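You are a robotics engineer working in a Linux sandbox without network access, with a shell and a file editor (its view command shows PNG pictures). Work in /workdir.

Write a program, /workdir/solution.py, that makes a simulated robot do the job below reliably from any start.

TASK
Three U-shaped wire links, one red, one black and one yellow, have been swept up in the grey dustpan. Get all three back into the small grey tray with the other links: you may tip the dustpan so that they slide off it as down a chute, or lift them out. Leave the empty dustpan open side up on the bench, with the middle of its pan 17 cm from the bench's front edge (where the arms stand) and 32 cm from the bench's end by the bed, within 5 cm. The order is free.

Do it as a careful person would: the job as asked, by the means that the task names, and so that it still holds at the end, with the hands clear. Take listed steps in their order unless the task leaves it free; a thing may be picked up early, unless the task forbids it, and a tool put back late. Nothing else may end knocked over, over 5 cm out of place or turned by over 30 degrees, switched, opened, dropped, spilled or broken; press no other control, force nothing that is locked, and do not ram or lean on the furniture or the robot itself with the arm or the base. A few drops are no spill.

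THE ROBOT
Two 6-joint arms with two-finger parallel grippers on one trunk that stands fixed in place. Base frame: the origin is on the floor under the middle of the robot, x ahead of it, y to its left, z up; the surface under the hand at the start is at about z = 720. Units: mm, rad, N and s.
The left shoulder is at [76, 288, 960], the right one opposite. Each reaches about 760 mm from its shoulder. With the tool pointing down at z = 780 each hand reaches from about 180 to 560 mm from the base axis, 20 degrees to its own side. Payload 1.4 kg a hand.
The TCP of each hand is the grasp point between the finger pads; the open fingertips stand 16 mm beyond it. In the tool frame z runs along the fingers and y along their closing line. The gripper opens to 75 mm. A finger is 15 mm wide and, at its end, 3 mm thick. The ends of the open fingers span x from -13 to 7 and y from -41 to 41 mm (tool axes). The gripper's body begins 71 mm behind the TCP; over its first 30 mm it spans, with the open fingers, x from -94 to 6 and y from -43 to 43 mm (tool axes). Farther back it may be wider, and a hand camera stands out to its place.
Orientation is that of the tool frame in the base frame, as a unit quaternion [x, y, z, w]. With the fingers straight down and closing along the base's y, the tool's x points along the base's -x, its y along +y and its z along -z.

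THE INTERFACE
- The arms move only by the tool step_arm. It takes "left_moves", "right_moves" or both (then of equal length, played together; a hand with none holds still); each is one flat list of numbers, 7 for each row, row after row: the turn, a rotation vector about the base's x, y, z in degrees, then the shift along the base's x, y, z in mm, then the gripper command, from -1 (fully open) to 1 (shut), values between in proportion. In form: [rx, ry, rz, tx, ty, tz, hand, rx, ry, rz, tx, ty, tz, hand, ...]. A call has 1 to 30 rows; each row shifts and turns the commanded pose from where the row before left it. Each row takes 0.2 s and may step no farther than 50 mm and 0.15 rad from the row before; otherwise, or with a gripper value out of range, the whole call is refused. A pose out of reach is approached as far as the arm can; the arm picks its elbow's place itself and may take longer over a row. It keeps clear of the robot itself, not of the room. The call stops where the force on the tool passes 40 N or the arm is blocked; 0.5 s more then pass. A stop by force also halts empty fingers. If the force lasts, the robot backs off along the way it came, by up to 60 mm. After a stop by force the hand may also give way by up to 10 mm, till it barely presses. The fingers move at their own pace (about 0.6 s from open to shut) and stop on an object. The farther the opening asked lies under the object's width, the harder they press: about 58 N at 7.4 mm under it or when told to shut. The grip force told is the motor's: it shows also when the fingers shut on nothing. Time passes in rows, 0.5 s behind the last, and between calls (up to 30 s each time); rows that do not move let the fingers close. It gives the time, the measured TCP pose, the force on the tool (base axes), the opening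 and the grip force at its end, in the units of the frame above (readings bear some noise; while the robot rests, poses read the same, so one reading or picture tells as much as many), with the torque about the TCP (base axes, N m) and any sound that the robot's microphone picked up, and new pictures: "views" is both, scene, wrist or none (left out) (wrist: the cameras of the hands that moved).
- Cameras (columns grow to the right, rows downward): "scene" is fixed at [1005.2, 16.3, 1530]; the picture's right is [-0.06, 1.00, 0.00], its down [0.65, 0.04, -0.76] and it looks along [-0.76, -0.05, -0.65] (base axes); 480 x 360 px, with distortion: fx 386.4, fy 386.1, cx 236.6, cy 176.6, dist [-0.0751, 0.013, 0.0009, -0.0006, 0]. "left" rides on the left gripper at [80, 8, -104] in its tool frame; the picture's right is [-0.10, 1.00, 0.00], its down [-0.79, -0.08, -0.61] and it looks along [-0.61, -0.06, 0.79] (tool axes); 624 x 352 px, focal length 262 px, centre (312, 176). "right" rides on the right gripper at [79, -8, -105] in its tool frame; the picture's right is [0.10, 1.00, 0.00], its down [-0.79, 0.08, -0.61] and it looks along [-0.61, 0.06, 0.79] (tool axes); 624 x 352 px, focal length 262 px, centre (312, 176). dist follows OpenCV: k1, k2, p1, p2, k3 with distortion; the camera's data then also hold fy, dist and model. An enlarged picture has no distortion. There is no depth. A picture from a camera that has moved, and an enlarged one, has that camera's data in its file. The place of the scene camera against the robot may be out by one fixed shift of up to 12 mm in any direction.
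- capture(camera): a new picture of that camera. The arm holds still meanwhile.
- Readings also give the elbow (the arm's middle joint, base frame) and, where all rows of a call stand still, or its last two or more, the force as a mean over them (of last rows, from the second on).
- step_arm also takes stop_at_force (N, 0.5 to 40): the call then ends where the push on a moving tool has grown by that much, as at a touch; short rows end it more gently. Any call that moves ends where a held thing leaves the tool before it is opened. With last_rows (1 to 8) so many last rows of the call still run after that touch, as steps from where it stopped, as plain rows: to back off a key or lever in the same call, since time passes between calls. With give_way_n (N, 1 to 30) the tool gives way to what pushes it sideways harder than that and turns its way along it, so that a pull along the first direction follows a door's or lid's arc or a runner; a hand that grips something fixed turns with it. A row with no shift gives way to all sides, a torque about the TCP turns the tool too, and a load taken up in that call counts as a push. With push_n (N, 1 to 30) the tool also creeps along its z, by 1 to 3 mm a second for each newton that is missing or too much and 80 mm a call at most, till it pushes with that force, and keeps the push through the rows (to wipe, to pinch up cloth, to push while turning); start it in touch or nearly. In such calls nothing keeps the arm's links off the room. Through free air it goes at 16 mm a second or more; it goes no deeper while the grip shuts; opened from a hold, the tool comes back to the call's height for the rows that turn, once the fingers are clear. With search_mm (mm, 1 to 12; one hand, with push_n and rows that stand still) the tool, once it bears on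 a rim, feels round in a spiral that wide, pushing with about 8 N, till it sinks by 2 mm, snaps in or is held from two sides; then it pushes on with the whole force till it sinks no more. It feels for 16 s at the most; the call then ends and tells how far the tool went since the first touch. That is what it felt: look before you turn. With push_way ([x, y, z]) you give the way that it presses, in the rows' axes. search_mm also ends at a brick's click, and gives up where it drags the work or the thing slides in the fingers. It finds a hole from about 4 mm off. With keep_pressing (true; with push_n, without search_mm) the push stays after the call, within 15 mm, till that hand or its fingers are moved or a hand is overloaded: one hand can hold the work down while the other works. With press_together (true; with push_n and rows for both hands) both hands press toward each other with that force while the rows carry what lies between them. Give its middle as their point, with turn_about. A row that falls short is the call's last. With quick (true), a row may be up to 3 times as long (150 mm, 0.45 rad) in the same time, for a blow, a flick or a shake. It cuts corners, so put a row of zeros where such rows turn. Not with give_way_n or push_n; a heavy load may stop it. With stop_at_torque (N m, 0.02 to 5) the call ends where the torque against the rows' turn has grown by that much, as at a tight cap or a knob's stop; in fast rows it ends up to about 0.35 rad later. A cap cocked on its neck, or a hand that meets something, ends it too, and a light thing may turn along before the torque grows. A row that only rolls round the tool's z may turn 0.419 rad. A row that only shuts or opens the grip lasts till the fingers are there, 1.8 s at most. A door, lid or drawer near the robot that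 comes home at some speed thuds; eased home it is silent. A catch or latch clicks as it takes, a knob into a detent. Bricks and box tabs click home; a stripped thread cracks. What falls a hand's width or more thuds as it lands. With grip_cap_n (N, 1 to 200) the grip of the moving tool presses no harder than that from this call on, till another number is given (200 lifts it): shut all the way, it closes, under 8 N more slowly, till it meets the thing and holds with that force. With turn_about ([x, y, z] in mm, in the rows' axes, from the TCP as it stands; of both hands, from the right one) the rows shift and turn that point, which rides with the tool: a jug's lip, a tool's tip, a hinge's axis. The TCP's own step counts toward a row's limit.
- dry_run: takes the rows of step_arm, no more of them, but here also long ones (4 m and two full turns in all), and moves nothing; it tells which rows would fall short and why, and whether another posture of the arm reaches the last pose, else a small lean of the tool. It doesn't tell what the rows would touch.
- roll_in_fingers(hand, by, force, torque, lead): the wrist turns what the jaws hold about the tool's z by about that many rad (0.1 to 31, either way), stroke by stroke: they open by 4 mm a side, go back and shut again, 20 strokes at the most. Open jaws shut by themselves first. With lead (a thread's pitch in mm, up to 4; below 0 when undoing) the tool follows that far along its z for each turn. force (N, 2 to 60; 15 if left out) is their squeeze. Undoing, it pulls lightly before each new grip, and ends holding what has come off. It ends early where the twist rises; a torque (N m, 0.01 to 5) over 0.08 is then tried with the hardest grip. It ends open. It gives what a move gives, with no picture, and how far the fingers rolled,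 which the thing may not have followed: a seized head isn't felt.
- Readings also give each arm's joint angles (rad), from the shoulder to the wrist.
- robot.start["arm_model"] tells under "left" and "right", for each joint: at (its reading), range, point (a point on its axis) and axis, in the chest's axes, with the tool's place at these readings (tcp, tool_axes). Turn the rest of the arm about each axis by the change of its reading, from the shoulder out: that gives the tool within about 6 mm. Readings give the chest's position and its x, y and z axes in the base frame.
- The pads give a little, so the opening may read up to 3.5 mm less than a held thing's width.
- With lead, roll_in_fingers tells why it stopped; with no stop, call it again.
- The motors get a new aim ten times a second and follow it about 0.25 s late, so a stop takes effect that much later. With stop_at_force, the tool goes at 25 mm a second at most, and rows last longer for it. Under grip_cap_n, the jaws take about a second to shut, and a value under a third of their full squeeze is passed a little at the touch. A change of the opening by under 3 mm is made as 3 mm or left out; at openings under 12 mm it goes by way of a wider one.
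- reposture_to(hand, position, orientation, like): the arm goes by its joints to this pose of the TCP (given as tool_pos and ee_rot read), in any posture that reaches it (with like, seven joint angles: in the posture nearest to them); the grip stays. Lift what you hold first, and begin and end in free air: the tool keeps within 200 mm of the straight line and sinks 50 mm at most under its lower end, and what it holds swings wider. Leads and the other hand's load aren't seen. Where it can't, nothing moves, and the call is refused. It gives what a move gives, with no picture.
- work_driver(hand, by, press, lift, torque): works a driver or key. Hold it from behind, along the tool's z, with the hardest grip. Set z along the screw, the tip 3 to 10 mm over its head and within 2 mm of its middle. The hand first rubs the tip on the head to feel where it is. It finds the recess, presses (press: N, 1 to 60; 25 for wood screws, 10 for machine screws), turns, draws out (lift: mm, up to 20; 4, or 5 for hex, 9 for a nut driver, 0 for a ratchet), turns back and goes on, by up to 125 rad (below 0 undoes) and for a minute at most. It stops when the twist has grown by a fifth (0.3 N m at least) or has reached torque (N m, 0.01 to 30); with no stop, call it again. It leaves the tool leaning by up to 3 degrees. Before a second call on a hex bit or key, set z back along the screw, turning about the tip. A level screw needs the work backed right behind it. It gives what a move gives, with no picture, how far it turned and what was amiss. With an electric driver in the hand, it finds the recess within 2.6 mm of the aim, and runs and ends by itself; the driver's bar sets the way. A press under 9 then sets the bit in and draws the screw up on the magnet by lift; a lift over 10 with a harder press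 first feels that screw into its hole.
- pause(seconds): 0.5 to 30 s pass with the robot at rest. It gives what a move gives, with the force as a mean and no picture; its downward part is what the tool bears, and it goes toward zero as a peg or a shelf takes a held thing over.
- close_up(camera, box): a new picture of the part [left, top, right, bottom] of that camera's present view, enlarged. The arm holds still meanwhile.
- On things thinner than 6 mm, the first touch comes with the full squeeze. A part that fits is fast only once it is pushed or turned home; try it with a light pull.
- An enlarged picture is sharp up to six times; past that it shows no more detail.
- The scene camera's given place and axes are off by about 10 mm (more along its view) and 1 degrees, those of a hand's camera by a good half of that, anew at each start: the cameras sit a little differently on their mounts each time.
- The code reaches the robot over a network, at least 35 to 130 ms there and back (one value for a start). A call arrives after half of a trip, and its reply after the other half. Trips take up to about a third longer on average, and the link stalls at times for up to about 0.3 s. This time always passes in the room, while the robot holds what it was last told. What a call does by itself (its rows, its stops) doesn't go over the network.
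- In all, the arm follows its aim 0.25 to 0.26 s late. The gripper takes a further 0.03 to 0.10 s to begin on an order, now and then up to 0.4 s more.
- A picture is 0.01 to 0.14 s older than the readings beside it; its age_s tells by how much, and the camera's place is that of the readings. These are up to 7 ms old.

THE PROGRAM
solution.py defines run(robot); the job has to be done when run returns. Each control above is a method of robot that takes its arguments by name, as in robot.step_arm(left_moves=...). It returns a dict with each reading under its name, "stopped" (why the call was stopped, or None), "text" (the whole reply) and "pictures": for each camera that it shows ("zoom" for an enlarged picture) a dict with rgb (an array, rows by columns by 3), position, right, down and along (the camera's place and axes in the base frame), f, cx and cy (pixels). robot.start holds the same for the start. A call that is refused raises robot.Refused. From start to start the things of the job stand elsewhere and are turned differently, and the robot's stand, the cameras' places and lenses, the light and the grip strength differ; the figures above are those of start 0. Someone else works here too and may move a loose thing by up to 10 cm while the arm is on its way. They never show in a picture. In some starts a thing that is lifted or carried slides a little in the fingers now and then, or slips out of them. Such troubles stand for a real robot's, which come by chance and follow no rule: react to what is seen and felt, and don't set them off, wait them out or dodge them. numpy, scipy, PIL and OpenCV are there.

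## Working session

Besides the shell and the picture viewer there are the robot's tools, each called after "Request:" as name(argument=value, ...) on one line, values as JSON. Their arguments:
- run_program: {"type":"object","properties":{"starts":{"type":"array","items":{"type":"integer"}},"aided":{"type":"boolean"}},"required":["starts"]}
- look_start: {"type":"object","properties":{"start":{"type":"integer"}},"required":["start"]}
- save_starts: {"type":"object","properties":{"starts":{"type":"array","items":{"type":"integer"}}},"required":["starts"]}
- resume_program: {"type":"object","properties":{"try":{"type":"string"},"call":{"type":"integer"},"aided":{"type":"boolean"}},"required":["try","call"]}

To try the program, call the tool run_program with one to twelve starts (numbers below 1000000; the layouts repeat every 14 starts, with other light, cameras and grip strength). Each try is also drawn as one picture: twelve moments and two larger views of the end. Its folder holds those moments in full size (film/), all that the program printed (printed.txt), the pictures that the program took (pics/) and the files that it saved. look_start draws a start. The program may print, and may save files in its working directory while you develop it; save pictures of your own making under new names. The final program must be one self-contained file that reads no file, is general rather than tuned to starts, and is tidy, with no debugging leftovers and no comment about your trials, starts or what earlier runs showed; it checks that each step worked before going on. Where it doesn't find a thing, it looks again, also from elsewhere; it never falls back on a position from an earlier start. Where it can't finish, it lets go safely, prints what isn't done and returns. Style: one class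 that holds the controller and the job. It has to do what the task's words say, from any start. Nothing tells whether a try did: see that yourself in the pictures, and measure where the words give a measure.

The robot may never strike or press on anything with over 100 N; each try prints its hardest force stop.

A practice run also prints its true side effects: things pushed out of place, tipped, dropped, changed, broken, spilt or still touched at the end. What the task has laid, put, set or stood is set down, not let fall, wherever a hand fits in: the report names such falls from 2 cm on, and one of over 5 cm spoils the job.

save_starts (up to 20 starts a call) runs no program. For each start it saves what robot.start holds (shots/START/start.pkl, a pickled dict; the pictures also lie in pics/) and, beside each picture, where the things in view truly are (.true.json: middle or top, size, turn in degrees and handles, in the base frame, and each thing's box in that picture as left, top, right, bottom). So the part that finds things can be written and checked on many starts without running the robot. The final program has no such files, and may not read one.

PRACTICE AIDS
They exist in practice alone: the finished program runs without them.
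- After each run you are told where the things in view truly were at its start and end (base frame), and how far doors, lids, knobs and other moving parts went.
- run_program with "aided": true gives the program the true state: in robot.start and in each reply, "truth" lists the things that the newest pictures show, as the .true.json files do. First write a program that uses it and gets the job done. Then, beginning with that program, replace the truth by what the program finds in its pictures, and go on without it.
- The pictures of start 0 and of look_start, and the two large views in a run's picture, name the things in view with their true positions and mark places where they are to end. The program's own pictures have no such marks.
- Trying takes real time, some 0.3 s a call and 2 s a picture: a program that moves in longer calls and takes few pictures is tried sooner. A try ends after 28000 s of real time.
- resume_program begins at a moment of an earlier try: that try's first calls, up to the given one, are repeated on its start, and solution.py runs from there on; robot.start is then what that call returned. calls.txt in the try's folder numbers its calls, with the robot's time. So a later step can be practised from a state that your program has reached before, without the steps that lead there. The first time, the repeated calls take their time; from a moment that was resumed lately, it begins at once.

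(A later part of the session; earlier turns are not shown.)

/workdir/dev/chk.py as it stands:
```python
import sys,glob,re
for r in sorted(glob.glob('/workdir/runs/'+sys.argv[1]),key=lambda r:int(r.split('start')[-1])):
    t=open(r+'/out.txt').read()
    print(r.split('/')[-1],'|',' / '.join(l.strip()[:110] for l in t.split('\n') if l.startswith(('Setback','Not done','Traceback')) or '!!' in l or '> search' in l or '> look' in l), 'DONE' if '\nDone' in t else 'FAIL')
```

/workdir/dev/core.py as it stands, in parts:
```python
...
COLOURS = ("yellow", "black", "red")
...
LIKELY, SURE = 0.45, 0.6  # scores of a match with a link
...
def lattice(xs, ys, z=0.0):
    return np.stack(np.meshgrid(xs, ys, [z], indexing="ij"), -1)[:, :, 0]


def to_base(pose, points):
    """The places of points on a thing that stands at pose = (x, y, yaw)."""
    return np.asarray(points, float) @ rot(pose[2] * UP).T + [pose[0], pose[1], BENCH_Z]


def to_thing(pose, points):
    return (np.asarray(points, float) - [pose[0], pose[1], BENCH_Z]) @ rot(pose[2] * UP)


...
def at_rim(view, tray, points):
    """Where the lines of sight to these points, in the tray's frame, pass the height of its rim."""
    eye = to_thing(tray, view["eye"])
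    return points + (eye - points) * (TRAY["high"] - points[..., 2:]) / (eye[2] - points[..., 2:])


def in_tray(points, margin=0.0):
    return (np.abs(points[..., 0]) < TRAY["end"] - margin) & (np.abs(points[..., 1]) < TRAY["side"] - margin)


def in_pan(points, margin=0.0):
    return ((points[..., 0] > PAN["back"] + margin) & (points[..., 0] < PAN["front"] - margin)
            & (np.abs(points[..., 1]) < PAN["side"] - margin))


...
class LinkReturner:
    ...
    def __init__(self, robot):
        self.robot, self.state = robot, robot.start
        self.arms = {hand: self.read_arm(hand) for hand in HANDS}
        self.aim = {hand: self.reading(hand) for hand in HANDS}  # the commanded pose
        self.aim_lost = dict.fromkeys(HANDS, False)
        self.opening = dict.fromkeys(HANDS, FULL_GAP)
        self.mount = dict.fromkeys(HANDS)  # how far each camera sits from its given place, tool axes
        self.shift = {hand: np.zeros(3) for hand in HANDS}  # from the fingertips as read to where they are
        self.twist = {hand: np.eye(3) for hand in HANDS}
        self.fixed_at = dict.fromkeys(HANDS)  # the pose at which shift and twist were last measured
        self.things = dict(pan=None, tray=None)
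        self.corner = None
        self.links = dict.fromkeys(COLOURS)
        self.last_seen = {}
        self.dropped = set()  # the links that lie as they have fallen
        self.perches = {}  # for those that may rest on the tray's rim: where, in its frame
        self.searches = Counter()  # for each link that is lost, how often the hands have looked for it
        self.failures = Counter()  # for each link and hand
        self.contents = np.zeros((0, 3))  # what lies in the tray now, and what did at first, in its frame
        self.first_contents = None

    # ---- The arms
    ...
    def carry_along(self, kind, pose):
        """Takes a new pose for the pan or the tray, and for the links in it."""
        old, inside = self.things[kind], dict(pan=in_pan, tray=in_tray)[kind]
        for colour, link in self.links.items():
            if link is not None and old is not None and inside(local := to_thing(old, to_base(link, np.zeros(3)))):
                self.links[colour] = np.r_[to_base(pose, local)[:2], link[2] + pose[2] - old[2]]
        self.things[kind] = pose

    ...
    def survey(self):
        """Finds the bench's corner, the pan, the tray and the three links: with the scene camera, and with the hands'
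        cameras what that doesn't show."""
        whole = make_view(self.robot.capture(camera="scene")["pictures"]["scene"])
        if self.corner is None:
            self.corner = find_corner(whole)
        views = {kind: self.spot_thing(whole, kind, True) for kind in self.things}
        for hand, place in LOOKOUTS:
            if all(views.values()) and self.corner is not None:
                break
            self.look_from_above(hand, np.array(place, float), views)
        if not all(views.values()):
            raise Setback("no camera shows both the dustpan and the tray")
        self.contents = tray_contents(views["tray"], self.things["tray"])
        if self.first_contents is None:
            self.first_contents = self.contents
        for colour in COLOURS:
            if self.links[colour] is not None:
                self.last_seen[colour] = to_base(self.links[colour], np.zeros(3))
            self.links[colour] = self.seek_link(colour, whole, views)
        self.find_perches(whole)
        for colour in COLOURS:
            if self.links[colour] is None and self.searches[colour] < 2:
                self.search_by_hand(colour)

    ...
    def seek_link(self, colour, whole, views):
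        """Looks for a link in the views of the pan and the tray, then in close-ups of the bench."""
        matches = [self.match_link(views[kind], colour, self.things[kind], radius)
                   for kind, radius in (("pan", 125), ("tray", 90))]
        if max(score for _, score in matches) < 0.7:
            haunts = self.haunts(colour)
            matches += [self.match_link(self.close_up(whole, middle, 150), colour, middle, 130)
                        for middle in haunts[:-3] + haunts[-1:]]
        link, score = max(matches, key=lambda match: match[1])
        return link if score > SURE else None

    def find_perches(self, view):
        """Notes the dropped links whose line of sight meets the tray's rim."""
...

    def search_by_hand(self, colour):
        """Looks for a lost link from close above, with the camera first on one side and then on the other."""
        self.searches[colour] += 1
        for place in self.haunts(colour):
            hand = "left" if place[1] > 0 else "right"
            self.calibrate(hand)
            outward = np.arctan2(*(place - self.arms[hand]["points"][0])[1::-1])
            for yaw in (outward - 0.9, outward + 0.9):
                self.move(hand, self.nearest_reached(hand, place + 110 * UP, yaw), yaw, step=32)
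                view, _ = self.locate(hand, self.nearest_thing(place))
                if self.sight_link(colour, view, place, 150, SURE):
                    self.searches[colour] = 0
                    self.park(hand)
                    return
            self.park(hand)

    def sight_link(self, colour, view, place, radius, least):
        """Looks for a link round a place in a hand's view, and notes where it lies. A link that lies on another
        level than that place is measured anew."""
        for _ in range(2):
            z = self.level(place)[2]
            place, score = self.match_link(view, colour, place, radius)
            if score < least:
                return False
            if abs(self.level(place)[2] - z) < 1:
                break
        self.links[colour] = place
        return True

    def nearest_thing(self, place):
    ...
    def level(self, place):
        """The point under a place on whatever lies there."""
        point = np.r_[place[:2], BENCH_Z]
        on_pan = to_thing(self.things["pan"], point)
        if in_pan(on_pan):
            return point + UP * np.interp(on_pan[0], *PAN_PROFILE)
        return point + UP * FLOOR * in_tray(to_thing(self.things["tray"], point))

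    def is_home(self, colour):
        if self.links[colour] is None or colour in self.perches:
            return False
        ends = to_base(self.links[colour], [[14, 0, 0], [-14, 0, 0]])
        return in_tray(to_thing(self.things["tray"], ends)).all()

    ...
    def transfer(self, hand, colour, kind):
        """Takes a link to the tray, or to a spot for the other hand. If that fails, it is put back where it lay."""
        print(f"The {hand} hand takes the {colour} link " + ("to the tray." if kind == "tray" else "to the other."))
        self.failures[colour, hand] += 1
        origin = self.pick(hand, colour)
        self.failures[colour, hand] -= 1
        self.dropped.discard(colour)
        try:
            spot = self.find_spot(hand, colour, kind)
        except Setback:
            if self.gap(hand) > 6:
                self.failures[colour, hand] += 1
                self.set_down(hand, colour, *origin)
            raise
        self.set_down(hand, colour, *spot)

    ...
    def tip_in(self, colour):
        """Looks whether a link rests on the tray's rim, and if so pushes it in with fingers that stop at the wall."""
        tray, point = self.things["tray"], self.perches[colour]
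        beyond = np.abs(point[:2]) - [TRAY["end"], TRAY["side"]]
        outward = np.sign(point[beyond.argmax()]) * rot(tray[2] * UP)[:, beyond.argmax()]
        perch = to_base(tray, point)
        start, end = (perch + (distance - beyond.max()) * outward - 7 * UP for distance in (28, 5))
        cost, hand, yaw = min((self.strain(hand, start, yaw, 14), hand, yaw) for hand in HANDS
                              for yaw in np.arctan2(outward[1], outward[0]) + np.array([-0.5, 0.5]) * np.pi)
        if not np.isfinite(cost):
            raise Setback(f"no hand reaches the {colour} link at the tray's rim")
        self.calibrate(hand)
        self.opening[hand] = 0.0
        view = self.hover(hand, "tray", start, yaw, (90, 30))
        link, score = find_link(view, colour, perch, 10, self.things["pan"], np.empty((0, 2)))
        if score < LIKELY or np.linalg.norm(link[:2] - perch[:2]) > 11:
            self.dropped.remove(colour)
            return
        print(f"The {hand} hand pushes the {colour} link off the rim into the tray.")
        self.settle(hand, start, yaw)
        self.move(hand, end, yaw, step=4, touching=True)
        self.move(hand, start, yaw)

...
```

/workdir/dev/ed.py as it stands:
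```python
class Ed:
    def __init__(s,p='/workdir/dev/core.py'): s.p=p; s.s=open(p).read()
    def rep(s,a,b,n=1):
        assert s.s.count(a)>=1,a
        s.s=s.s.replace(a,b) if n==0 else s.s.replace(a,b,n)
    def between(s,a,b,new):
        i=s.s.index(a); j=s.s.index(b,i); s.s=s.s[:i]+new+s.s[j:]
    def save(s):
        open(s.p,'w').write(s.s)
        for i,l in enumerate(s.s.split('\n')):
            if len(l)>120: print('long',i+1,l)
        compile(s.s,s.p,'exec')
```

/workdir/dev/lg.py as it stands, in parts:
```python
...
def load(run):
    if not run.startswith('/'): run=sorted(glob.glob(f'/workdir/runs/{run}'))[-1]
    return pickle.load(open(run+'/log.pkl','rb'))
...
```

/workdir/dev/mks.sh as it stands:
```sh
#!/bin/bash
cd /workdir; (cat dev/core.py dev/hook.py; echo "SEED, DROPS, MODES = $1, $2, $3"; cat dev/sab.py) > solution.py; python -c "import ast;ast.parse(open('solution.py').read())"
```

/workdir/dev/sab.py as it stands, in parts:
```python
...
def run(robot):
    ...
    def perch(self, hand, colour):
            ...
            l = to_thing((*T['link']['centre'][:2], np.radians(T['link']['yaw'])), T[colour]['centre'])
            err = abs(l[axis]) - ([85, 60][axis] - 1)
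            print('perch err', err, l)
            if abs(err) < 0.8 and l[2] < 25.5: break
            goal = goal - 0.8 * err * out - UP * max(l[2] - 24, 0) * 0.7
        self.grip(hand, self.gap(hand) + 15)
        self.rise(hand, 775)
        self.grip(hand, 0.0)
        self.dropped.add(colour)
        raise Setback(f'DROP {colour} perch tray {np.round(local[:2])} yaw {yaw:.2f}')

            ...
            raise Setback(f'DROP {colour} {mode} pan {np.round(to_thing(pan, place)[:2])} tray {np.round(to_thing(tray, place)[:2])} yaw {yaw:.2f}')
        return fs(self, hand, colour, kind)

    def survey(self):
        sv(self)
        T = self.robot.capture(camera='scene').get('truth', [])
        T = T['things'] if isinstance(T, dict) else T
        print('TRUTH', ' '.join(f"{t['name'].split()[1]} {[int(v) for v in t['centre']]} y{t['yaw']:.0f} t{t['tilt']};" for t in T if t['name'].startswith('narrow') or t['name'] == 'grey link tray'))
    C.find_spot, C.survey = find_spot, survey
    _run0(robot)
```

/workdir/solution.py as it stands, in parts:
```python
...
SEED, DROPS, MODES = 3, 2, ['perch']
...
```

View /tmp/v.png

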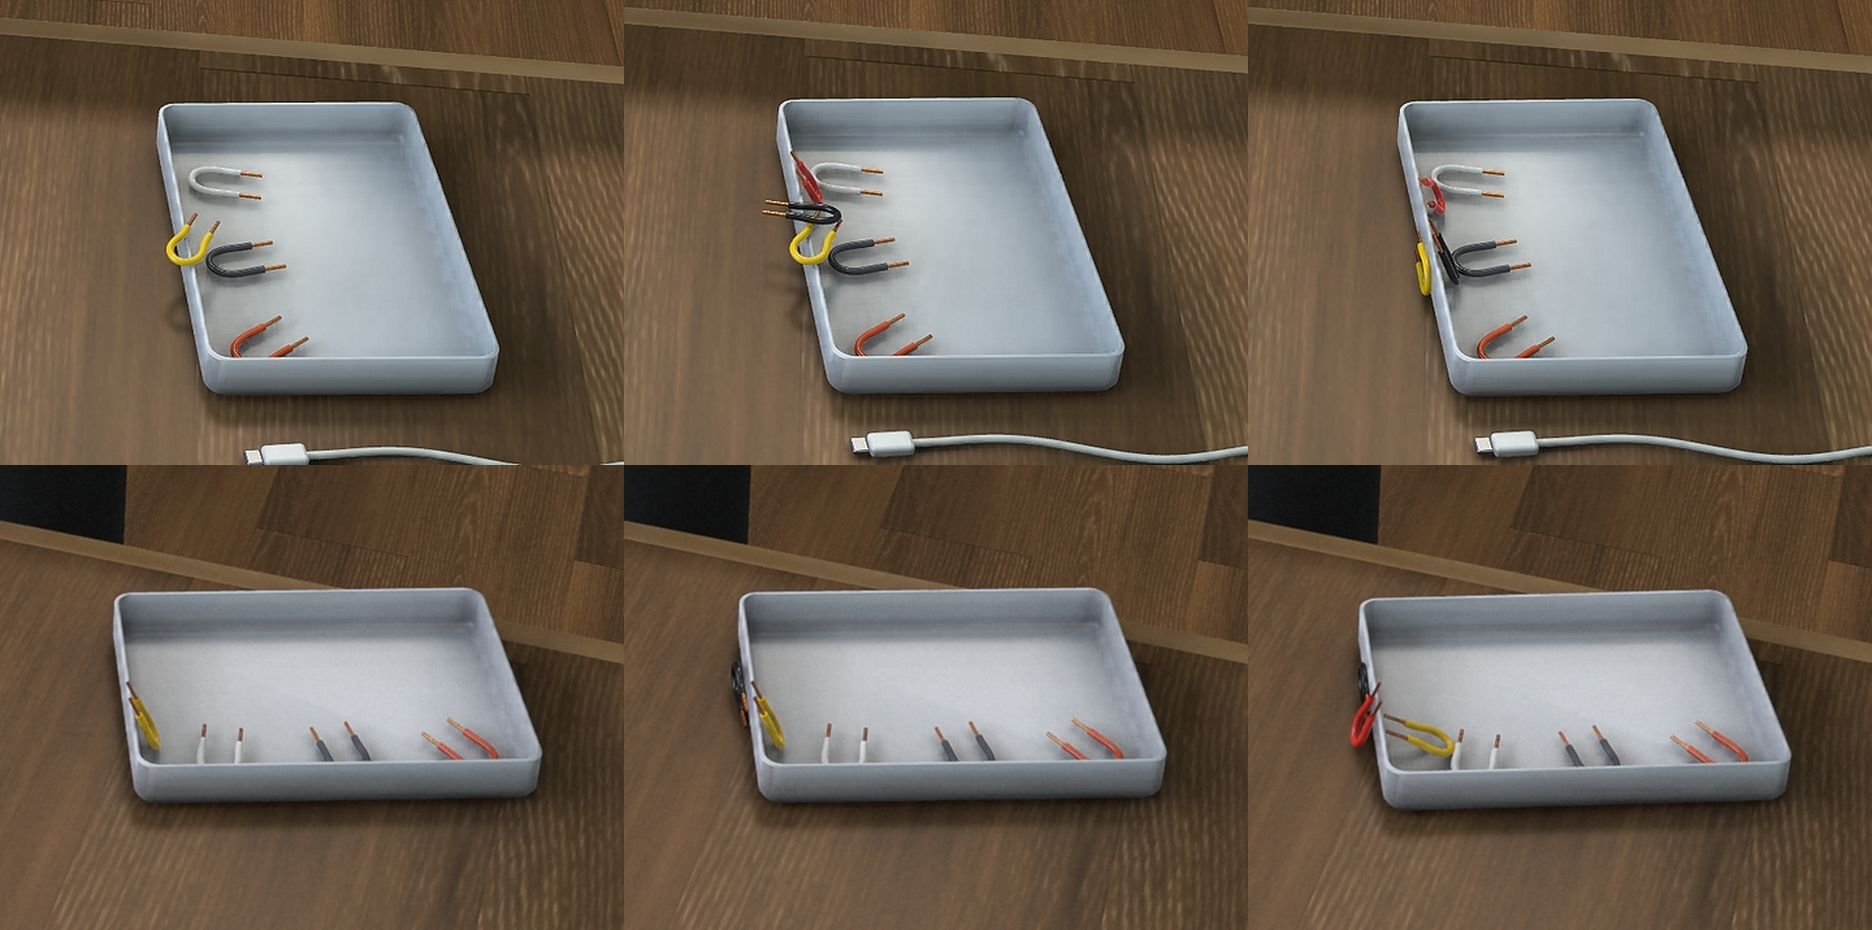

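```bash
cd /workdir/dev && python - <<'EOF'
from ed import Ed
e=Ed()
e.rep('''        self.dropped = set()  # the links that lie as they have fallen
        self.perches = {}  # for those that may rest on the tray's rim: where, in its frame
''','''        self.rim_checks = Counter()  # for each link that has fallen, how often it may yet be sought on the tray's rim
        self.perches = {}  # where such links seem to rest on that rim, in the tray's frame
''')
e.rep('''        for colour in COLOURS:
            if self.links[colour] is not None:
                self.last_seen[colour] = to_base(self.links[colour], np.zeros(3))
            self.links[colour] = self.seek_link(colour, whole, views)
        self.find_perches(whole)
''','''        self.perches = {}
        for colour in COLOURS:
            if self.links[colour] is not None:
                self.last_seen[colour] = to_base(self.links[colour], np.zeros(3))
            self.seek_link(colour, whole, views)
''')
e.between('''        return link if score > SURE else None
''','''    def search_by_hand''','''        self.links[colour] = None
        if score > SURE:
            self.note_link(colour, views["tray"], link)

    def note_link(self, colour, view, link):
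        """Notes where a link lies. One that has fallen and is seen against the tray's rim may rest on that."""
        self.links[colour], tray = link, self.things["tray"]
        point = at_rim(view, tray, to_thing(tray, self.level(link)))
        if self.rim_checks[colour] and in_tray(point, -6) and not in_tray(point, 8):
            self.perches[colour] = point

''')
e.rep('''        self.links[colour] = place
        return True
''','''        self.note_link(colour, view, place)
        return True
''')
e.rep("self.dropped.add(colour)","self.rim_checks[colour] = 3")
e.rep("        self.dropped.discard(colour)\n","        self.rim_checks[colour] = 0\n")
e.rep("self.dropped.remove(colour)","self.rim_checks[colour] = 0")
e.rep('''        tray, point = self.things["tray"], self.perches[colour]
''','''        self.rim_checks[colour] -= 1
        tray, point = self.things["tray"], self.perches[colour]
''')
e.save()
e=Ed('/workdir/dev/sab.py')
e.rep("self.dropped.add(colour)","self.rim_checks[colour] = 3",0)
e.rep('''    C.find_spot, C.survey = find_spot, survey
''','''    C.find_spot, C.survey = find_spot, survey
    if MODES[0] == 'resume':
        init = C.__init__

        def start(self, r):
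            r.start['arm_model'] = r.start.get('arm_model') or _pickle.load(open('/workdir/runs/' + MODES[1] + '/log.pkl', 'rb'))[0]['arm_model']
            init(self, r)
            self.rim_checks[MODES[2]] = 3
        C.__init__ = start
''')
e.save()
EOF
grep -n -B1 -A8 "DROP yellow perch tray \[ 17" ../runs/017_start7/out.txt | cut -c1-150; sed -n 58,68p ../runs/017_start7/calls.txt | cut -c1-120; ./mks.sh 3 0 "['resume','017_start7','yellow']"
```

```text
long 7     rng = np.random.default_rng(int(abs(robot.start['left_tool_pos'][0] * 1000 + robot.start['right_tool_pos'][1] * 10)) + SEED)
long 80             raise Setback(f'DROP {colour} {mode} pan {np.round(to_thing(pan, place)[:2])} tray {np.round(to_thing(tray, place)[:2])} yaw {yaw:.2f}')
long 87         print('TRUTH', ' '.join(f"{t['name'].split()[1]} {[int(v) for v in t['centre']]} y{t['yaw']:.0f} t{t['tilt']};" for t in T if t['name'].startswith('narrow') or t['name'] == 'grey link tray'))
long 93             r.start['arm_model'] = r.start.get('arm_model') or _pickle.load(open('/workdir/runs/' + MODES[1] + '/log.pkl', 'rb'))[0]['arm_model']
97- grip(left, 0.00) -> None gap 0.0 force 0.0 #61
98:Setback: DROP yellow perch tray [ 17. -59.] yaw 1.18.
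99-grip(left, 25.00) -> None gap 25.0 force 0.1 #62
100-move(left, [347.0 240.0 815.0]) -> None err [ 1.  -0.1 -0.2] F [ 0.9 -0.4 -2.7] gap 25.0 t 111.8 #63
101-move(left, [275.0 320.0 960.0], 0.00) -> None err [ 0.5 -0.1  0.9] F [2.9 0.2 0.4] gap 25.0 t 116.6 #64
102-> survey() #64
103- fit pan {pose: [330.2 2.791 1.564], change: [-0.000 0.000 13.6], share: 1.00, merit: 239.04, spread: [3.374 0.853 0.007 0.000 0.000 3.021]}
104- fit pan {pose: [325.3 2.066 1.563], change: [-0.000 0.000 17.8], share: 1.00, merit: 235.06, spread: [1.381 0.334 0.002 0.000 0.000 1.250]}
105- fit tray {pose: [325.0 290.0 0.137], change: [0.000 0.000 3.100], share: 1.00, merit: 97.84, spread: [5.982 1.243 0.018 0.000 0.000 5.233]}
106- fit tray {pose: [322.3 290.4 0.137], change: [0.000 0.000 5.594], share: 0.90, merit: 77.51, spread: [1.911 0.383 0.004 0.000 0.000 1.813]}
58 102.4 s step_arm
59 103.5 s step_arm
60 105.1 s step_arm
61 109.1 s step_arm
62 110.2 s step_arm
63 111.8 s step_arm
64 116.6 s step_arm
65 116.7 s capture
66 118.1 s close_up
67 118.4 s close_up
68 119.8 s capture
```

Request:
resume_program(try="017_start7", call=64, aided=true)

```text
start 7: the program ran to its end; ended at 268 s after 89 calls; force stops 0; side effects: none; picture: runs/018_start7/film.png
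truly, at the start (base frame, mm): narrow red wire link middle [400.0, -24.0, 725.0], turned -90.0 degrees; grey link tray middle [332.0, 282.0, 731.0], turned 9.0 degrees; narrow black wire link middle [350.0, -4.0, 725.0], turned -90.0 degrees; narrow yellow wire link middle [300.0, -24.0, 725.0], turned -90.0 degrees; dustpan middle [350.0, -68.0, 752.0], turned 90.0 degrees; bench front top [300.0, 100.0, 720.0], turned -90.0 degrees; wide white wire link middle [291.0, 243.0, 725.0], turned 88.0 degrees; wide grey wire link middle [343.0, 251.0, 725.0], turned 111.0 degrees; wide orange wire link middle [395.0, 260.0, 725.0], turned 134.0 degrees; charging cable plug middle [458.0, 261.0, 723.0], turned -78.0 degrees; breaker lever middle [588.0, 151.0, 779.0], turned to -22.0 degrees (shut -22.0, open 22.0); 8 cm straight yellow wire middle [570.0, -135.0, 732.0]; green rocker switch middle [600.0, 59.0, 765.0], turned to -8.0 degrees (shut -8.0, open 8.0); yellow feed lead middle [626.0, 163.0, 780.0]; red switch lead middle [608.0, 88.0, 752.0]; 8 cm gently bent dark blue wire middle [614.0, -131.0, 731.0]
truly, at the end (base frame, mm): narrow red wire link middle [335.0, 297.0, 725.0], turned -73.0 degrees; grey link tray middle [334.0, 281.0, 731.0], turned 8.0 degrees; narrow black wire link middle [373.0, 310.0, 725.0], turned -75.0 degrees; narrow yellow wire link middle [362.0, 242.0, 728.0], turned -137.0 degrees; dustpan middle [338.0, -185.0, 752.0], turned 91.0 degrees; bench front top [300.0, 100.0, 720.0], turned -90.0 degrees; wide white wire link middle [293.0, 242.0, 725.0], turned 87.0 degrees; wide grey wire link middle [345.0, 250.0, 725.0], turned 110.0 degrees; wide orange wire link middle [397.0, 258.0, 725.0], turned 134.0 degrees; charging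 cable plug middle [458.0, 261.0, 723.0], turned -78.0 degrees; white charging cable middle [451.0, 449.0, 749.0]; empty blister pack middle [553.0, 442.0, 725.0], turned -28.0 degrees; white charger middle [490.0, 569.0, 771.0], turned -77.0 degrees; breaker lever middle [588.0, 151.0, 779.0], turned to -22.0 degrees (shut -22.0, open 22.0); pink plastic scrap middle [508.0, 518.0, 722.0], turned -30.0 degrees; large cross-head screwdriver middle [671.0, -284.0, 733.0], turned 2.0 degrees
truly, parts that move: breaker lever turns from -22 (shut) to 22 (open) degrees: -22 at the start, -22 to -22 on the way, -22 at the end; green rocker switch turns from -8 (shut) to 8 (open) degrees: -8 at the start, -8 to -8 on the way, -8 at the end; long-nose pliers handle turns from 0 (shut) to 32 (open) degrees: 4 at the start, 4 to 4 on the way, 4 at the end; combination pliers handle turns from 0 (shut) to 32 (open) degrees: 0 at the start, 0 to 0 on the way, 0 at the end
Done: the three links lie in the tray and the dustpan stands in its place.
 calls 89 time 265.2
```

```bash
cd /workdir/dev && awk '/> tip_in/{f=1} f' ../runs/018_start7/out.txt | grep -v "fit " | cut -c1-250 | head -40
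```

```text
> tip_in(yellow) #71
 calibrate(left) -> None [1.063 5.974 0.421] #71
 move(left, [356.1 204.5 825.0], 0.14) -> None err [ 0.8 -1.2  0.3] F [-4.9  2.3  0.1] gap 0.0 t 246.8 #72
 locate(left, tray) -> (<view>, True) shift [-6.005 12.7 -0.478] twist [-0.8  0.7  1.7] #73
 move(left, [356.1 204.5 765.0], 0.14) -> None err [-3.1 -0.1 -0.6] F [-1.8  0.7  2.2] gap 0.0 t 249.2 #74
 locate(left, tray) -> (<view>, True) shift [-5.350 12.7 0.182] twist [-0.6  0.8  1.7] #75
 move(left, [356.1 204.5 765.0], 0.14, 15.00) -> None err [ 1.1 -0.6 -0.8] F [-2.3  1.   1. ] gap 0.0 t 251.2 #76
 find_link(<view>, yellow, [351.8 235.1 742.0], 10, [331.3 -108.3 1.576], []) -> ([350.8 236.1 5.882], 0.97) #76
The left hand pushes the yellow link off the rim into the tray.
 move(left, [356.1 204.5 735.0], 0.14, 15.00) -> None err [-2.6  1.5 -0. ] F [-1.7 -0.2  2.5] gap 0.0 t 252.6 #77
 move(left, [356.1 204.5 735.0], 0.14, 15.00) -> None err [ 2.8 -1.7 -0.4] F [-0.6  1.   1.2] gap 0.0 t 253.8 #78
 move(left, [356.1 204.5 735.0], 0.14, 15.00) -> None err [-4.   1.7 -1. ] F [ 3.2 -1.5 -1.6] gap 0.0 t 255.0 #79
 move(left, [352.9 227.3 735.0], 0.14) -> None err [-1.7 -0.   0.5] F [ 3.2 -2.  -2. ] gap 0.0 t 257.1 #80
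 move(left, [356.1 204.5 735.0], 0.14) -> None err [ 0.9 -1.3  1.5] F [-1.8  1.2  1.8] gap 0.0 t 258.3 #81
tip_in(yellow) -> None #81
grip(left, 25.00) -> None gap 25.0 force 0.1 #82
move(left, [356.9 202.4 765.0]) -> None err [ 0.5 -0.3  0.5] F [ 1.7 -0.3 -3.1] gap 25.0 t 260.9 #83
move(left, [356.9 202.4 815.0]) -> None err [-0.3 -0.1  0.1] F [ 1.9  0.1 -3.4] gap 25.0 t 262.5 #84
move(left, [275.0 320.0 960.0], 0.00) -> None err [0.2 1.1 0.4] F [-2.1 -0.5 -2.6] gap 25.0 t 265.2 #85
> survey() #85
 find_link(<view>, yellow, [331.3 -108.3 723.5], 125, [331.3 -108.3 1.576], <(587, 2)>) -> ([365.3 12.7 3.122], 0.03) #88
 find_link(<view>, yellow, [328.6 289.6 723.5], 90, [331.3 -108.3 1.576], <(587, 2)>) -> ([354.6 252.6 0.638], 0.70) #88
 find_link(<view>, black, [331.3 -108.3 723.5], 125, [331.3 -108.3 1.576], <(587, 2)>) -> ([309.3 -240.3 3.184], 0.25) #88
 find_link(<view>, black, [328.6 289.6 723.5], 90, [331.3 -108.3 1.576], <(587, 2)>) -> ([368.6 319.6 1.841], 0.83) #88
 find_link(<view>, red, [331.3 -108.3 723.5], 125, [331.3 -108.3 1.576], <(587, 2)>) -> ([198.3 -56.3 4.402], 0.04) #88
 find_link(<view>, red, [328.6 289.6 723.5], 90, [331.3 -108.3 1.576], <(587, 2)>) -> ([329.6 307.6 1.862], 0.96) #88
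TRUTH red [335, 297, 725] y-73 t0; link [334, 281, 731] y8 t0; black [373, 310, 725] y-75 t0; yellow [362, 242, 728] y-137 t171;
survey() -> None {pan: [331.3 -108.3 1.576], tray: [328.6 289.6 0.137]} {yellow: [354.6 252.6 0.638], black: [368.6 319.6 1.841], red: [329.6 307.6 1.862]} corner [166.0 -433.7 0.000] contents 1125 perches {} #89 cpu 3.2
Done: the three links lie in the tray and the dustpan stands in its place.
```

```bash
cd /workdir/dev && cat > sab2.py <<'EOF'


# ---------------- belief sabotage ----------------
_run0 = run
def run(robot):
    C = LinkReturner
    rng = np.random.default_rng(int(abs(robot.start['left_tool_pos'][0] * 1000 + robot.start['right_tool_pos'][1] * 10)) + SEED)
    sv, spot = C.survey, C.spot_thing
    count = [0]

    def survey(self):
        sv(self)
        T = self.robot.capture(camera='scene').get('truth', [])
        T = T['things'] if isinstance(T, dict) else T
        print('TRUTH', ' '.join(f"{t['name'].split()[-1 if t['name']=='dustpan' else 1]} {[int(v) for v in t['centre']]} y{t['yaw']:.0f} t{t['tilt']};" for t in T if t['name'].startswith('narrow') or t['name'] in ('grey link tray', 'dustpan')))
        if count[0] >= DROPS or 'blind' in MODES: return
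        count[0] += 1
        kind = rng.choice(MODES)
        for _ in range(300):
            a = rng.uniform(0, 2 * np.pi)
            d = np.r_[rng.uniform(25, 100) * np.array([np.cos(a), np.sin(a)]), rng.uniform(-0.4, 0.4) * (rng.random() < 0.6)]
            if kind == 'link':
                c = next((c for c in COLOURS if self.links[c] is not None and not self.is_home(c)), None)
                if c is None: return
                new = self.links[c] + d
                if not in_pan(to_thing(self.things['pan'], to_base(new, np.zeros(3))), 40): continue
                self.links[c] = new
                break
            new = self.things[kind] + d
            poses = dict(self.things, **{kind: new})
            rim = to_base(poses['tray'], lattice([-85, 0, 85], [-60, 0, 60]).reshape(-1, 3))
            if in_pan(to_thing(poses['pan'], rim), -15).any(): continue
            if not (125 if kind == 'pan' else 85) < to_thing(self.corner, to_base(new, np.zeros(3)))[0] < 230: continue
            self.carry_along(kind, new)
            break
        print('Setback: FAKE', kind, np.round(d, 2))

    def blind(self, view, kind, enlarge):
        return None if enlarge and kind in MODES else spot(self, view, kind, enlarge)
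    C.survey = survey
    if 'blind' in MODES:
        C.spot_thing = blind
        if 'corner' in MODES:
            fc = find_corner
            globals()['find_corner'] = lambda v: None if v['eye'][2] > 1300 else fc(v)
    _run0(robot)
EOF
cat > mkb.sh <<'EOF'
#!/bin/bash
cd /workdir; (cat dev/core.py dev/hook.py; echo "SEED, DROPS, MODES = $1, $2, $3"; cat dev/sab2.py) > solution.py; python -c "import ast;ast.parse(open('solution.py').read())"
EOF
chmod +x mkb.sh; ./mkb.sh 1 7 "['pan','pan','tray','tray','link']"
```

```text
(no output)
```

Request:
run_program(starts=[0,2,6,10], aided=true)

```text
start 0: the program ran to its end; ended at 349 s after 182 calls; force stops 0; side effects: none; picture: runs/019_start0/film.png
truly, at the start (base frame, mm): narrow red wire link middle [400.0, -124.0, 725.0], turned -90.0 degrees; grey link tray middle [298.0, 233.0, 731.0], turned -137.0 degrees; narrow black wire link middle [350.0, -104.0, 725.0], turned -90.0 degrees; narrow yellow wire link middle [300.0, -124.0, 725.0], turned -90.0 degrees; dustpan middle [350.0, -168.0, 752.0], turned 90.0 degrees; bench front top [300.0, 0.0, 720.0], turned -90.0 degrees; charging cable plug middle [458.0, 161.0, 723.0], turned -78.0 degrees; 8 cm straight yellow wire middle [570.0, -235.0, 732.0]; wide grey wire link middle [271.0, 252.0, 725.0], turned -35.0 degrees; breaker lever middle [588.0, 51.0, 779.0], turned to -22.0 degrees (shut -22.0, open 22.0); wide white wire link middle [309.0, 288.0, 725.0], turned -58.0 degrees; 8 cm gently bent dark blue wire middle [614.0, -231.0, 731.0]; large cross-head screwdriver middle [671.0, -384.0, 733.0], turned 2.0 degrees; green rocker switch middle [600.0, -41.0, 765.0], turned to -8.0 degrees (shut -8.0, open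 8.0); yellow feed lead middle [626.0, 63.0, 780.0]; combination pliers middle [662.0, -280.0, 737.0], turned -7.0 degrees
truly, at the end (base frame, mm): narrow red wire link middle [285.0, 188.0, 725.0], turned 45.0 degrees; grey link tray middle [298.0, 233.0, 731.0], turned -137.0 degrees; narrow black wire link middle [322.0, 223.0, 725.0], turned 46.0 degrees; narrow yellow wire link middle [351.0, 248.0, 725.0], turned -44.0 degrees; dustpan middle [328.0, -297.0, 752.0], turned 90.0 degrees; bench front top [300.0, 0.0, 720.0], turned -90.0 degrees; wide white wire link middle [309.0, 288.0, 725.0], turned -58.0 degrees; wide grey wire link middle [271.0, 252.0, 725.0], turned -35.0 degrees; wide orange wire link middle [234.0, 215.0, 725.0], turned -12.0 degrees; white charging cable middle [451.0, 349.0, 749.0]; charging cable plug middle [458.0, 161.0, 723.0], turned -78.0 degrees; white charger middle [490.0, 469.0, 771.0], turned -77.0 degrees; empty blister pack middle [553.0, 342.0, 725.0], turned -28.0 degrees; power strip middle [478.0, 522.0, 735.0], turned -77.0 degrees; 8 cm straight yellow wire middle [570.0, -235.0, 732.0]; black lamp cord middle [296.0, 601.0, 738.0]
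truly, parts that move: breaker lever turns from -22 (shut) to 22 (open) degrees: -22 at the start, -22 to -22 on the way, -22 at the end; green rocker switch turns from -8 (shut) to 8 (open) degrees: -8 at the start, -8 to -8 on the way, -8 at the end; long-nose pliers handle turns from 0 (shut) to 32 (open) degrees: 4 at the start, 4 to 4 on the way, 4 at the end; combination pliers handle turns from 0 (shut) to 32 (open) degrees: 0 at the start, 0 to 0 on the way, 0 at the end
Done: the three links lie in the tray and the dustpan stands in its place.
 calls 182 time 346.1

start 2: the program ran to its end; ended at 578 s after 284 calls; force stops 0; side effects: none; picture: runs/019_start2/film.png
truly, at the start (base frame, mm): narrow red wire link middle [400.0, -74.0, 725.0], turned -90.0 degrees; grey link tray middle [275.0, 255.0, 731.0], turned 120.0 degrees; narrow black wire link middle [350.0, -54.0, 725.0], turned -90.0 degrees; narrow yellow wire link middle [300.0, -74.0, 725.0], turned -90.0 degrees; dustpan middle [350.0, -118.0, 752.0], turned 90.0 degrees; bench front top [300.0, 50.0, 720.0], turned -90.0 degrees; wide white wire link middle [326.0, 231.0, 725.0], turned -161.0 degrees; charging cable plug middle [458.0, 211.0, 723.0], turned -78.0 degrees; wide grey wire link middle [300.0, 277.0, 725.0], turned -138.0 degrees; breaker lever middle [588.0, 101.0, 779.0], turned to -22.0 degrees (shut -22.0, open 22.0); yellow feed lead middle [626.0, 113.0, 780.0]; white charging cable middle [451.0, 399.0, 749.0]; long-nose pliers middle [630.0, 198.0, 737.0], turned -8.0 degrees; green rocker switch middle [600.0, 9.0, 765.0], turned to -8.0 degrees (shut -8.0, open 8.0); long-nose pliers handle middle [623.0, 229.0, 737.0], turned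 to 4.0 degrees (shut 0.0, open 32.0); empty blister pack middle [553.0, 392.0, 725.0], turned -28.0 degrees
truly, at the end (base frame, mm): narrow red wire link middle [292.0, 247.0, 726.0], turned -83.0 degrees; grey link tray middle [275.0, 255.0, 731.0], turned 120.0 degrees; narrow black wire link middle [263.0, 244.0, 725.0], turned -60.0 degrees; narrow yellow wire link middle [287.0, 203.0, 725.0], turned -60.0 degrees; dustpan middle [350.0, -118.0, 752.0], turned 90.0 degrees; bench front top [300.0, 50.0, 720.0], turned -90.0 degrees; wide orange wire link middle [273.0, 322.0, 725.0], turned -115.0 degrees; wide grey wire link middle [300.0, 277.0, 725.0], turned -138.0 degrees; wide white wire link middle [326.0, 231.0, 725.0], turned -161.0 degrees; white charging cable middle [451.0, 399.0, 749.0]; charging cable plug middle [458.0, 211.0, 723.0], turned -78.0 degrees; white charger middle [490.0, 519.0, 771.0], turned -77.0 degrees; empty blister pack middle [553.0, 392.0, 725.0], turned -28.0 degrees; power strip middle [478.0, 572.0, 735.0], turned -77.0 degrees; black plug middle [471.0, 601.0, 759.0], turned -77.0 degrees; black lamp cord middle [296.0, 651.0, 738.0]
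truly, parts that move: breaker lever turns from -22 (shut) to 22 (open) degrees: -22 at the start, -22 to -22 on the way, -22 at the end; green rocker switch turns from -8 (shut) to 8 (open) degrees: -8 at the start, -8 to -8 on the way, -8 at the end; long-nose pliers handle turns from 0 (shut) to 32 (open) degrees: 4 at the start, 4 to 4 on the way, 4 at the end; power strip switch turns from -10 (shut) to 10 (open) degrees: 10 at the start, 10 to 10 on the way, 10 at the end; combination pliers handle turns from 0 (shut) to 32 (open) degrees: 0 at the start, 0 to 0 on the way, 0 at the end
Not done: the dustpan isn't in its place.
 calls 284 time 574.8

start 6: the program ran to its end; ended at 272 s after 143 calls; force stops 0; side effects: none; picture: runs/019_start6/film.png
truly, at the start (base frame, mm): narrow red wire link middle [350.0, -73.0, 725.0], turned -90.0 degrees; grey link tray middle [289.0, 128.0, 731.0], turned 1.0 degrees; narrow black wire link middle [300.0, -54.0, 725.0], turned -90.0 degrees; narrow yellow wire link middle [250.0, -73.0, 725.0], turned -90.0 degrees; dustpan middle [300.0, -118.0, 752.0], turned 90.0 degrees; bench front top [250.0, 50.0, 720.0], turned -90.0 degrees; wide white wire link middle [243.0, 95.0, 725.0], turned 80.0 degrees; wide grey wire link middle [296.0, 96.0, 725.0], turned 103.0 degrees; wide orange wire link middle [348.0, 97.0, 725.0], turned 126.0 degrees; 8 cm straight yellow wire middle [520.0, -185.0, 732.0]; large cross-head screwdriver middle [622.0, -334.0, 733.0], turned 2.0 degrees; 8 cm gently bent dark blue wire middle [564.0, -181.0, 731.0]; combination pliers middle [612.0, -230.0, 737.0], turned -7.0 degrees; combination pliers handle middle [605.0, -215.0, 737.0], turned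 to 0.0 degrees (shut 0.0, open 32.0); 11 cm hooked dark blue wire middle [608.0, -186.0, 734.0]; 7 cm J-shaped black wire middle [598.0, -163.0, 735.0]
truly, at the end (base frame, mm): narrow red wire link middle [262.0, 141.0, 725.0], turned -90.0 degrees; grey link tray middle [289.0, 128.0, 731.0], turned 1.0 degrees; narrow black wire link middle [339.0, 147.0, 725.0], turned -92.0 degrees; narrow yellow wire link middle [300.0, 148.0, 725.0], turned -90.0 degrees; dustpan middle [282.0, -244.0, 752.0], turned 90.0 degrees; bench front top [250.0, 50.0, 720.0], turned -90.0 degrees; white charging cable middle [401.0, 399.0, 749.0]; charging cable plug middle [408.0, 212.0, 723.0], turned -78.0 degrees; white charger middle [440.0, 519.0, 771.0], turned -77.0 degrees; empty blister pack middle [502.0, 392.0, 725.0], turned -28.0 degrees; 8 cm straight yellow wire middle [520.0, -185.0, 732.0]; wide grey wire link middle [296.0, 96.0, 725.0], turned 103.0 degrees; wide orange wire link middle [348.0, 97.0, 725.0], turned 126.0 degrees; wide white wire link middle [243.0, 95.0, 725.0], turned 80.0 degrees; power strip middle [428.0, 572.0, 735.0], turned -77.0 degrees; black plug middle [421.0, 601.0, 759.0], turned -77.0 degrees
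truly, parts that move: combination pliers handle turns from 0 (shut) to 32 (open) degrees: 0 at the start, 0 to 0 on the way, 0 at the end; breaker lever turns from -22 (shut) to 22 (open) degrees: -22 at the start, -22 to -22 on the way, -22 at the end; green rocker switch turns from -8 (shut) to 8 (open) degrees: -8 at the start, -8 to -8 on the way, -8 at the end; long-nose pliers handle turns from 0 (shut) to 32 (open) degrees: 4 at the start, 4 to 4 on the way, 4 at the end
Done: the three links lie in the tray and the dustpan stands in its place.
 calls 143 time 269.1

start 10: the program ran to its end; ended at 222 s after 115 calls; force stops 0; side effects: none; picture: runs/019_start10/film.png
truly, at the start (base frame, mm): narrow red wire link middle [450.0, -124.0, 725.0], turned -90.0 degrees; grey link tray middle [282.0, 112.0, 731.0], turned 178.0 degrees; narrow black wire link middle [400.0, -104.0, 725.0], turned -90.0 degrees; narrow yellow wire link middle [350.0, -124.0, 725.0], turned -90.0 degrees; dustpan middle [400.0, -168.0, 752.0], turned 90.0 degrees; bench front top [350.0, 0.0, 720.0], turned -90.0 degrees; wide white wire link middle [329.0, 143.0, 725.0], turned -103.0 degrees; wide grey wire link middle [277.0, 145.0, 725.0], turned -80.0 degrees; charging cable plug middle [508.0, 161.0, 723.0], turned -78.0 degrees; breaker lever middle [638.0, 51.0, 779.0], turned to -22.0 degrees (shut -22.0, open 22.0); 8 cm straight yellow wire middle [620.0, -235.0, 732.0]; white charging cable middle [501.0, 349.0, 749.0]; green rocker switch middle [650.0, -41.0, 765.0], turned to -8.0 degrees (shut -8.0, open 8.0); yellow feed lead middle [676.0, 63.0, 780.0]; red switch lead middle [658.0, -12.0, 752.0]; long-nose pliers middle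 [680.0, 148.0, 737.0], turned -8.0 degrees
truly, at the end (base frame, mm): narrow red wire link middle [234.0, 87.0, 725.0], turned -105.0 degrees; grey link tray middle [282.0, 112.0, 731.0], turned 178.0 degrees; narrow black wire link middle [278.0, 90.0, 725.0], turned 165.0 degrees; narrow yellow wire link middle [332.0, 85.0, 725.0], turned -15.0 degrees; dustpan middle [378.0, -292.0, 752.0], turned 89.0 degrees; bench front top [350.0, 0.0, 720.0], turned -90.0 degrees; wide grey wire link middle [277.0, 145.0, 725.0], turned -80.0 degrees; wide orange wire link middle [224.0, 145.0, 725.0], turned -57.0 degrees; wide white wire link middle [329.0, 143.0, 725.0], turned -103.0 degrees; white charging cable middle [501.0, 349.0, 749.0]; white charger middle [540.0, 469.0, 771.0], turned -77.0 degrees; black lamp cord middle [346.0, 601.0, 738.0]; charging cable plug middle [508.0, 161.0, 723.0], turned -78.0 degrees; pink plastic scrap middle [558.0, 418.0, 722.0], turned -30.0 degrees; right bench drawer middle [443.0, -229.0, 618.0], slid to 0.0 (shut 0.0, open 340.0); power strip middle [528.0, 522.0, 735.0], turned -77.0 degrees
truly, parts that move: breaker lever turns from -22 (shut) to 22 (open) degrees: -22 at the start, -22 to -22 on the way, -22 at the end; green rocker switch turns from -8 (shut) to 8 (open) degrees: -8 at the start, -8 to -8 on the way, -8 at the end; right bench drawer slides from 0 (shut) to 340 (open) mm: 0 at the start, 0 to 0 on the way, 0 at the end; combination pliers handle turns from 0 (shut) to 32 (open) degrees: 0 at the start, 0 to 0 on the way, 0 at the end
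Done: the three links lie in the tray and the dustpan stands in its place.
 calls 115 time 218.6
```

```bash
cd /workdir/dev && python chk.py '019_*' | sed 's/Setback: //g' | cut -c1-2500; awk '/The dustpan goes/{f=1} f' ../runs/019_start2/out.txt | cut -c1-220 | grep -v "find_link" | head -40
```

```text
019_start0 | FAKE tray [-17.1  33.   -0.2] / FAKE tray [32.3 73.  -0. ] / FAKE pan [25.3  1.6  0.3] / FAKE pan [-12.8 -93.   -0. ] / FAKE link [ 47.2 -53.4   0. ] / FAKE pan [-11.8 -43.7  -0. ] DONE
019_start2 | FAKE pan [-34.6  22.4   0.3] / FAKE pan [-23.8  16.9  -0. ] / FAKE pan [ 5.6 31.4  0. ] / FAKE tray [43.  16.2 -0.3] / !! 94 stopped in row 20 (left hand): the held thing left the tool; the commanded pose is now the measured one  / the red link has slipped out of the left hand. / FAKE pan [ 21.6 -23.7   0.3] / the pan isn't where it was seen. / FAKE tray [ 61.9 -29.2   0. ] / the pan isn't where it was seen. / FAKE pan [ 42.5 -81.2   0. ] / the pan isn't where it was seen. / the pan isn't where it was seen. / the pan isn't where it was seen. / the pan isn't where it was seen. / the pan isn't where it was seen. / the pan isn't where it was seen. / the pan isn't where it was seen. / the pan isn't where it was seen. / the pan isn't where it was seen. / the pan isn't where it was seen. / the pan isn't where it was seen. / the pan isn't where it was seen. / the pan isn't where it was seen. / the pan isn't where it was seen. / the pan isn't where it was seen. / the pan isn't where it was seen. / the pan isn't where it was seen. / the pan isn't where it was seen. / the pan isn't where it was seen. / the pan isn't where it was seen. / the pan isn't where it was seen. / the pan isn't where it was seen. / the pan isn't where it was seen. / the pan isn't where it was seen.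 / Not done: the dustpan isn't in its place. FAIL
019_start6 | FAKE pan [-22.8 -20.   -0.1] / FAKE tray [-29.   31.1  -0. ] / FAKE tray [14.9 35.5  0.1] / FAKE tray [-1.7 28.7  0.2] / FAKE pan [10.  43.8  0.3] / the pan isn't where it was seen. / FAKE pan [62.4 33.1  0.3] / the pan isn't where it was seen. / FAKE pan [38.3  2.  -0. ] / the pan isn't where it was seen. DONE
019_start10 | FAKE pan [26.2  9.3  0.3] / FAKE link [-19.9 -27.7   0.3] / FAKE tray [47.1 62.   0.3] / FAKE pan [ 44.6 -31.6   0. ] / FAKE tray [30.9 26.4 -0.2] DONE
The dustpan goes to its place.
 calibrate(right) -> None [-5.936 3.491 3.235] #102
 move(right, [405.3 -266.3 853.5], 5.00) -> None err [ 2.1  0.1 -2.4] F [-0.9  0.1  1.4] gap 58.2 t 202.4 #103
  fit pan None
  fit pan None
 locate(right, pan) -> (<view>, False) shift [-6.649 2.793 4.926] twist [ 0.3 -2.5  1.7] #104
Setback: the pan isn't where it was seen.
move(right, [275.0 -320.0 960.0], 0.00) -> None err [-1.2  0.9 -0.8] F [3.4 0.6 0.7] gap 58.2 t 209.2 #105
> survey() #105
 fit pan {pose: [338.2 -84.2 1.581], change: [0.000 -0.000 -1.047], share: 0.86, merit: 175.94, spread: [5.956 1.701 0.008 0.000 0.000 4.350]}
 fit pan {pose: [332.0 -86.0 1.582], change: [0.000 -0.000 3.625], share: 1.00, merit: 241.78, spread: [1.634 0.509 0.002 0.000 0.000 1.333]}
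 fit tray {pose: [262.0 227.6 2.099], change: [0.000 -0.000 -3.975], share: 1.00, merit: 97.74, spread: [8.2 1.372 0.027 0.000 0.000 6.179]}
 fit tray {pose: [260.1 227.8 2.101], change: [0.000 -0.000 -2.418], share: 1.00, merit: 97.91, spread: [2.305 0.253 0.005 0.000 0.000 1.754]}
TRUTH red [292, 247, 726] y-83 t6; link [275, 255, 731] y120 t0; black [263, 244, 725] y-60 t0; yellow [287, 203, 725] y-60 t0; dustpan [350, -118, 752] y90 t0;
Setback: FAKE tray [ 61.9 -29.2   0. ]
survey() -> None {pan: [336.4 -84.5 1.582], tray: [318.8 198.5 2.126]} {yellow: [331.0 146.8 2.141], black: [306.0 188.2 2.137], red: [333.9 192.8 1.867]} corner [152.3 -537.5 0.007] contents 873 perches {} #109 cpu 2.8
> move_pan() #109
The dustpan goes to its place.
 calibrate(right) -> None [-5.936 3.491 3.235] #109
 move(right, [338.1 -249.5 853.5], 1.58) -> None err [-0.6  1.3 -2.6] F [ 1.2 -2.2  1.3] gap 58.2 t 217.5 #110
  fit pan {pose: [339.6 -53.1 1.587], change: [0.011 -0.001 0.336], share: 1.00, merit: 122.39, spread: [1.166 1.274 0.009 0.007 0.010 2.657]}
 locate(right, pan) -> (<view>, True) shift [-6.649 2.793 5.261] twist [ 0.9 -2.6  1.7] #111
Setback: the pan isn't where it was seen.
move(right, [275.0 -320.0 960.0], 0.00) -> None err [0.2 1.6 0.5] F [-0.1  0.4 -2.3] gap 58.2 t 223.5 #112
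> survey() #112
 fit pan {pose: [338.4 -84.3 1.581], change: [0.000 -0.000 -1.108], share: 0.87, merit: 179.97, spread: [5.943 1.700 0.008 0.000 0.000 4.350]}
 fit pan {pose: [332.2 -86.0 1.582], change: [0.000 -0.000 3.485], share: 1.00, merit: 241.80, spread: [1.641 0.511 0.002 0.000 0.000 1.337]}
 fit tray {pose: [263.0 227.7 2.098], change: [0.000 -0.000 -4.569], share: 1.00, merit: 97.66, spread: [8.2 1.375 0.027 0.000 0.000 6.181]}
 fit tray {pose: [259.9 227.7 2.102], change: [0.000 -0.000 -2.241], share: 1.00, merit: 97.92, spread: [2.313 0.254 0.005 0.000 0.000 1.761]}
TRUTH red [292, 247, 726] y-83 t6; link [275, 255, 731] y120 t0; black [263, 244, 725] y-60 t0; yellow [287, 203, 725] y-60 t0; dustpan [350, -118, 752] y90 t0;
Setback: FAKE pan [ 42.5 -81.2   0. ]
survey() -> None {pan: [378.9 -165.7 1.582], tray: [256.9 227.7 2.102]} {yellow: [267.9 175.7 2.117], black: [243.9 217.7 2.123], red: [271.9 221.7 1.843]} corner [152.3 -537.5 0.007] contents 858 perches {} #116 cpu 2.4
> move_pan() #116
The dustpan goes to its place.
 calibrate(right) -> None [-5.936 3.491 3.235] #116
 move(right, [380.7 -330.7 853.5], 1.58) -> None err [-0.8  0.4 -1.3] F [-1.5  0.6  2.5] gap 58.2 t 231.8 #117
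  fit pan None
  fit pan {pose: [342.0 -51.9 1.573], change: [-0.001 0.002 -0.213], share: 0.91, merit: 35.97, spread: [3.880 5.717 0.021 0.017 0.016 2.316]}
 locate(right, pan) -> (<view>, False) shift [-6.649 2.793 5.261] twist [ 0.9 -2.6  1.7] #118
Setback: the pan isn't where it was seen.
```

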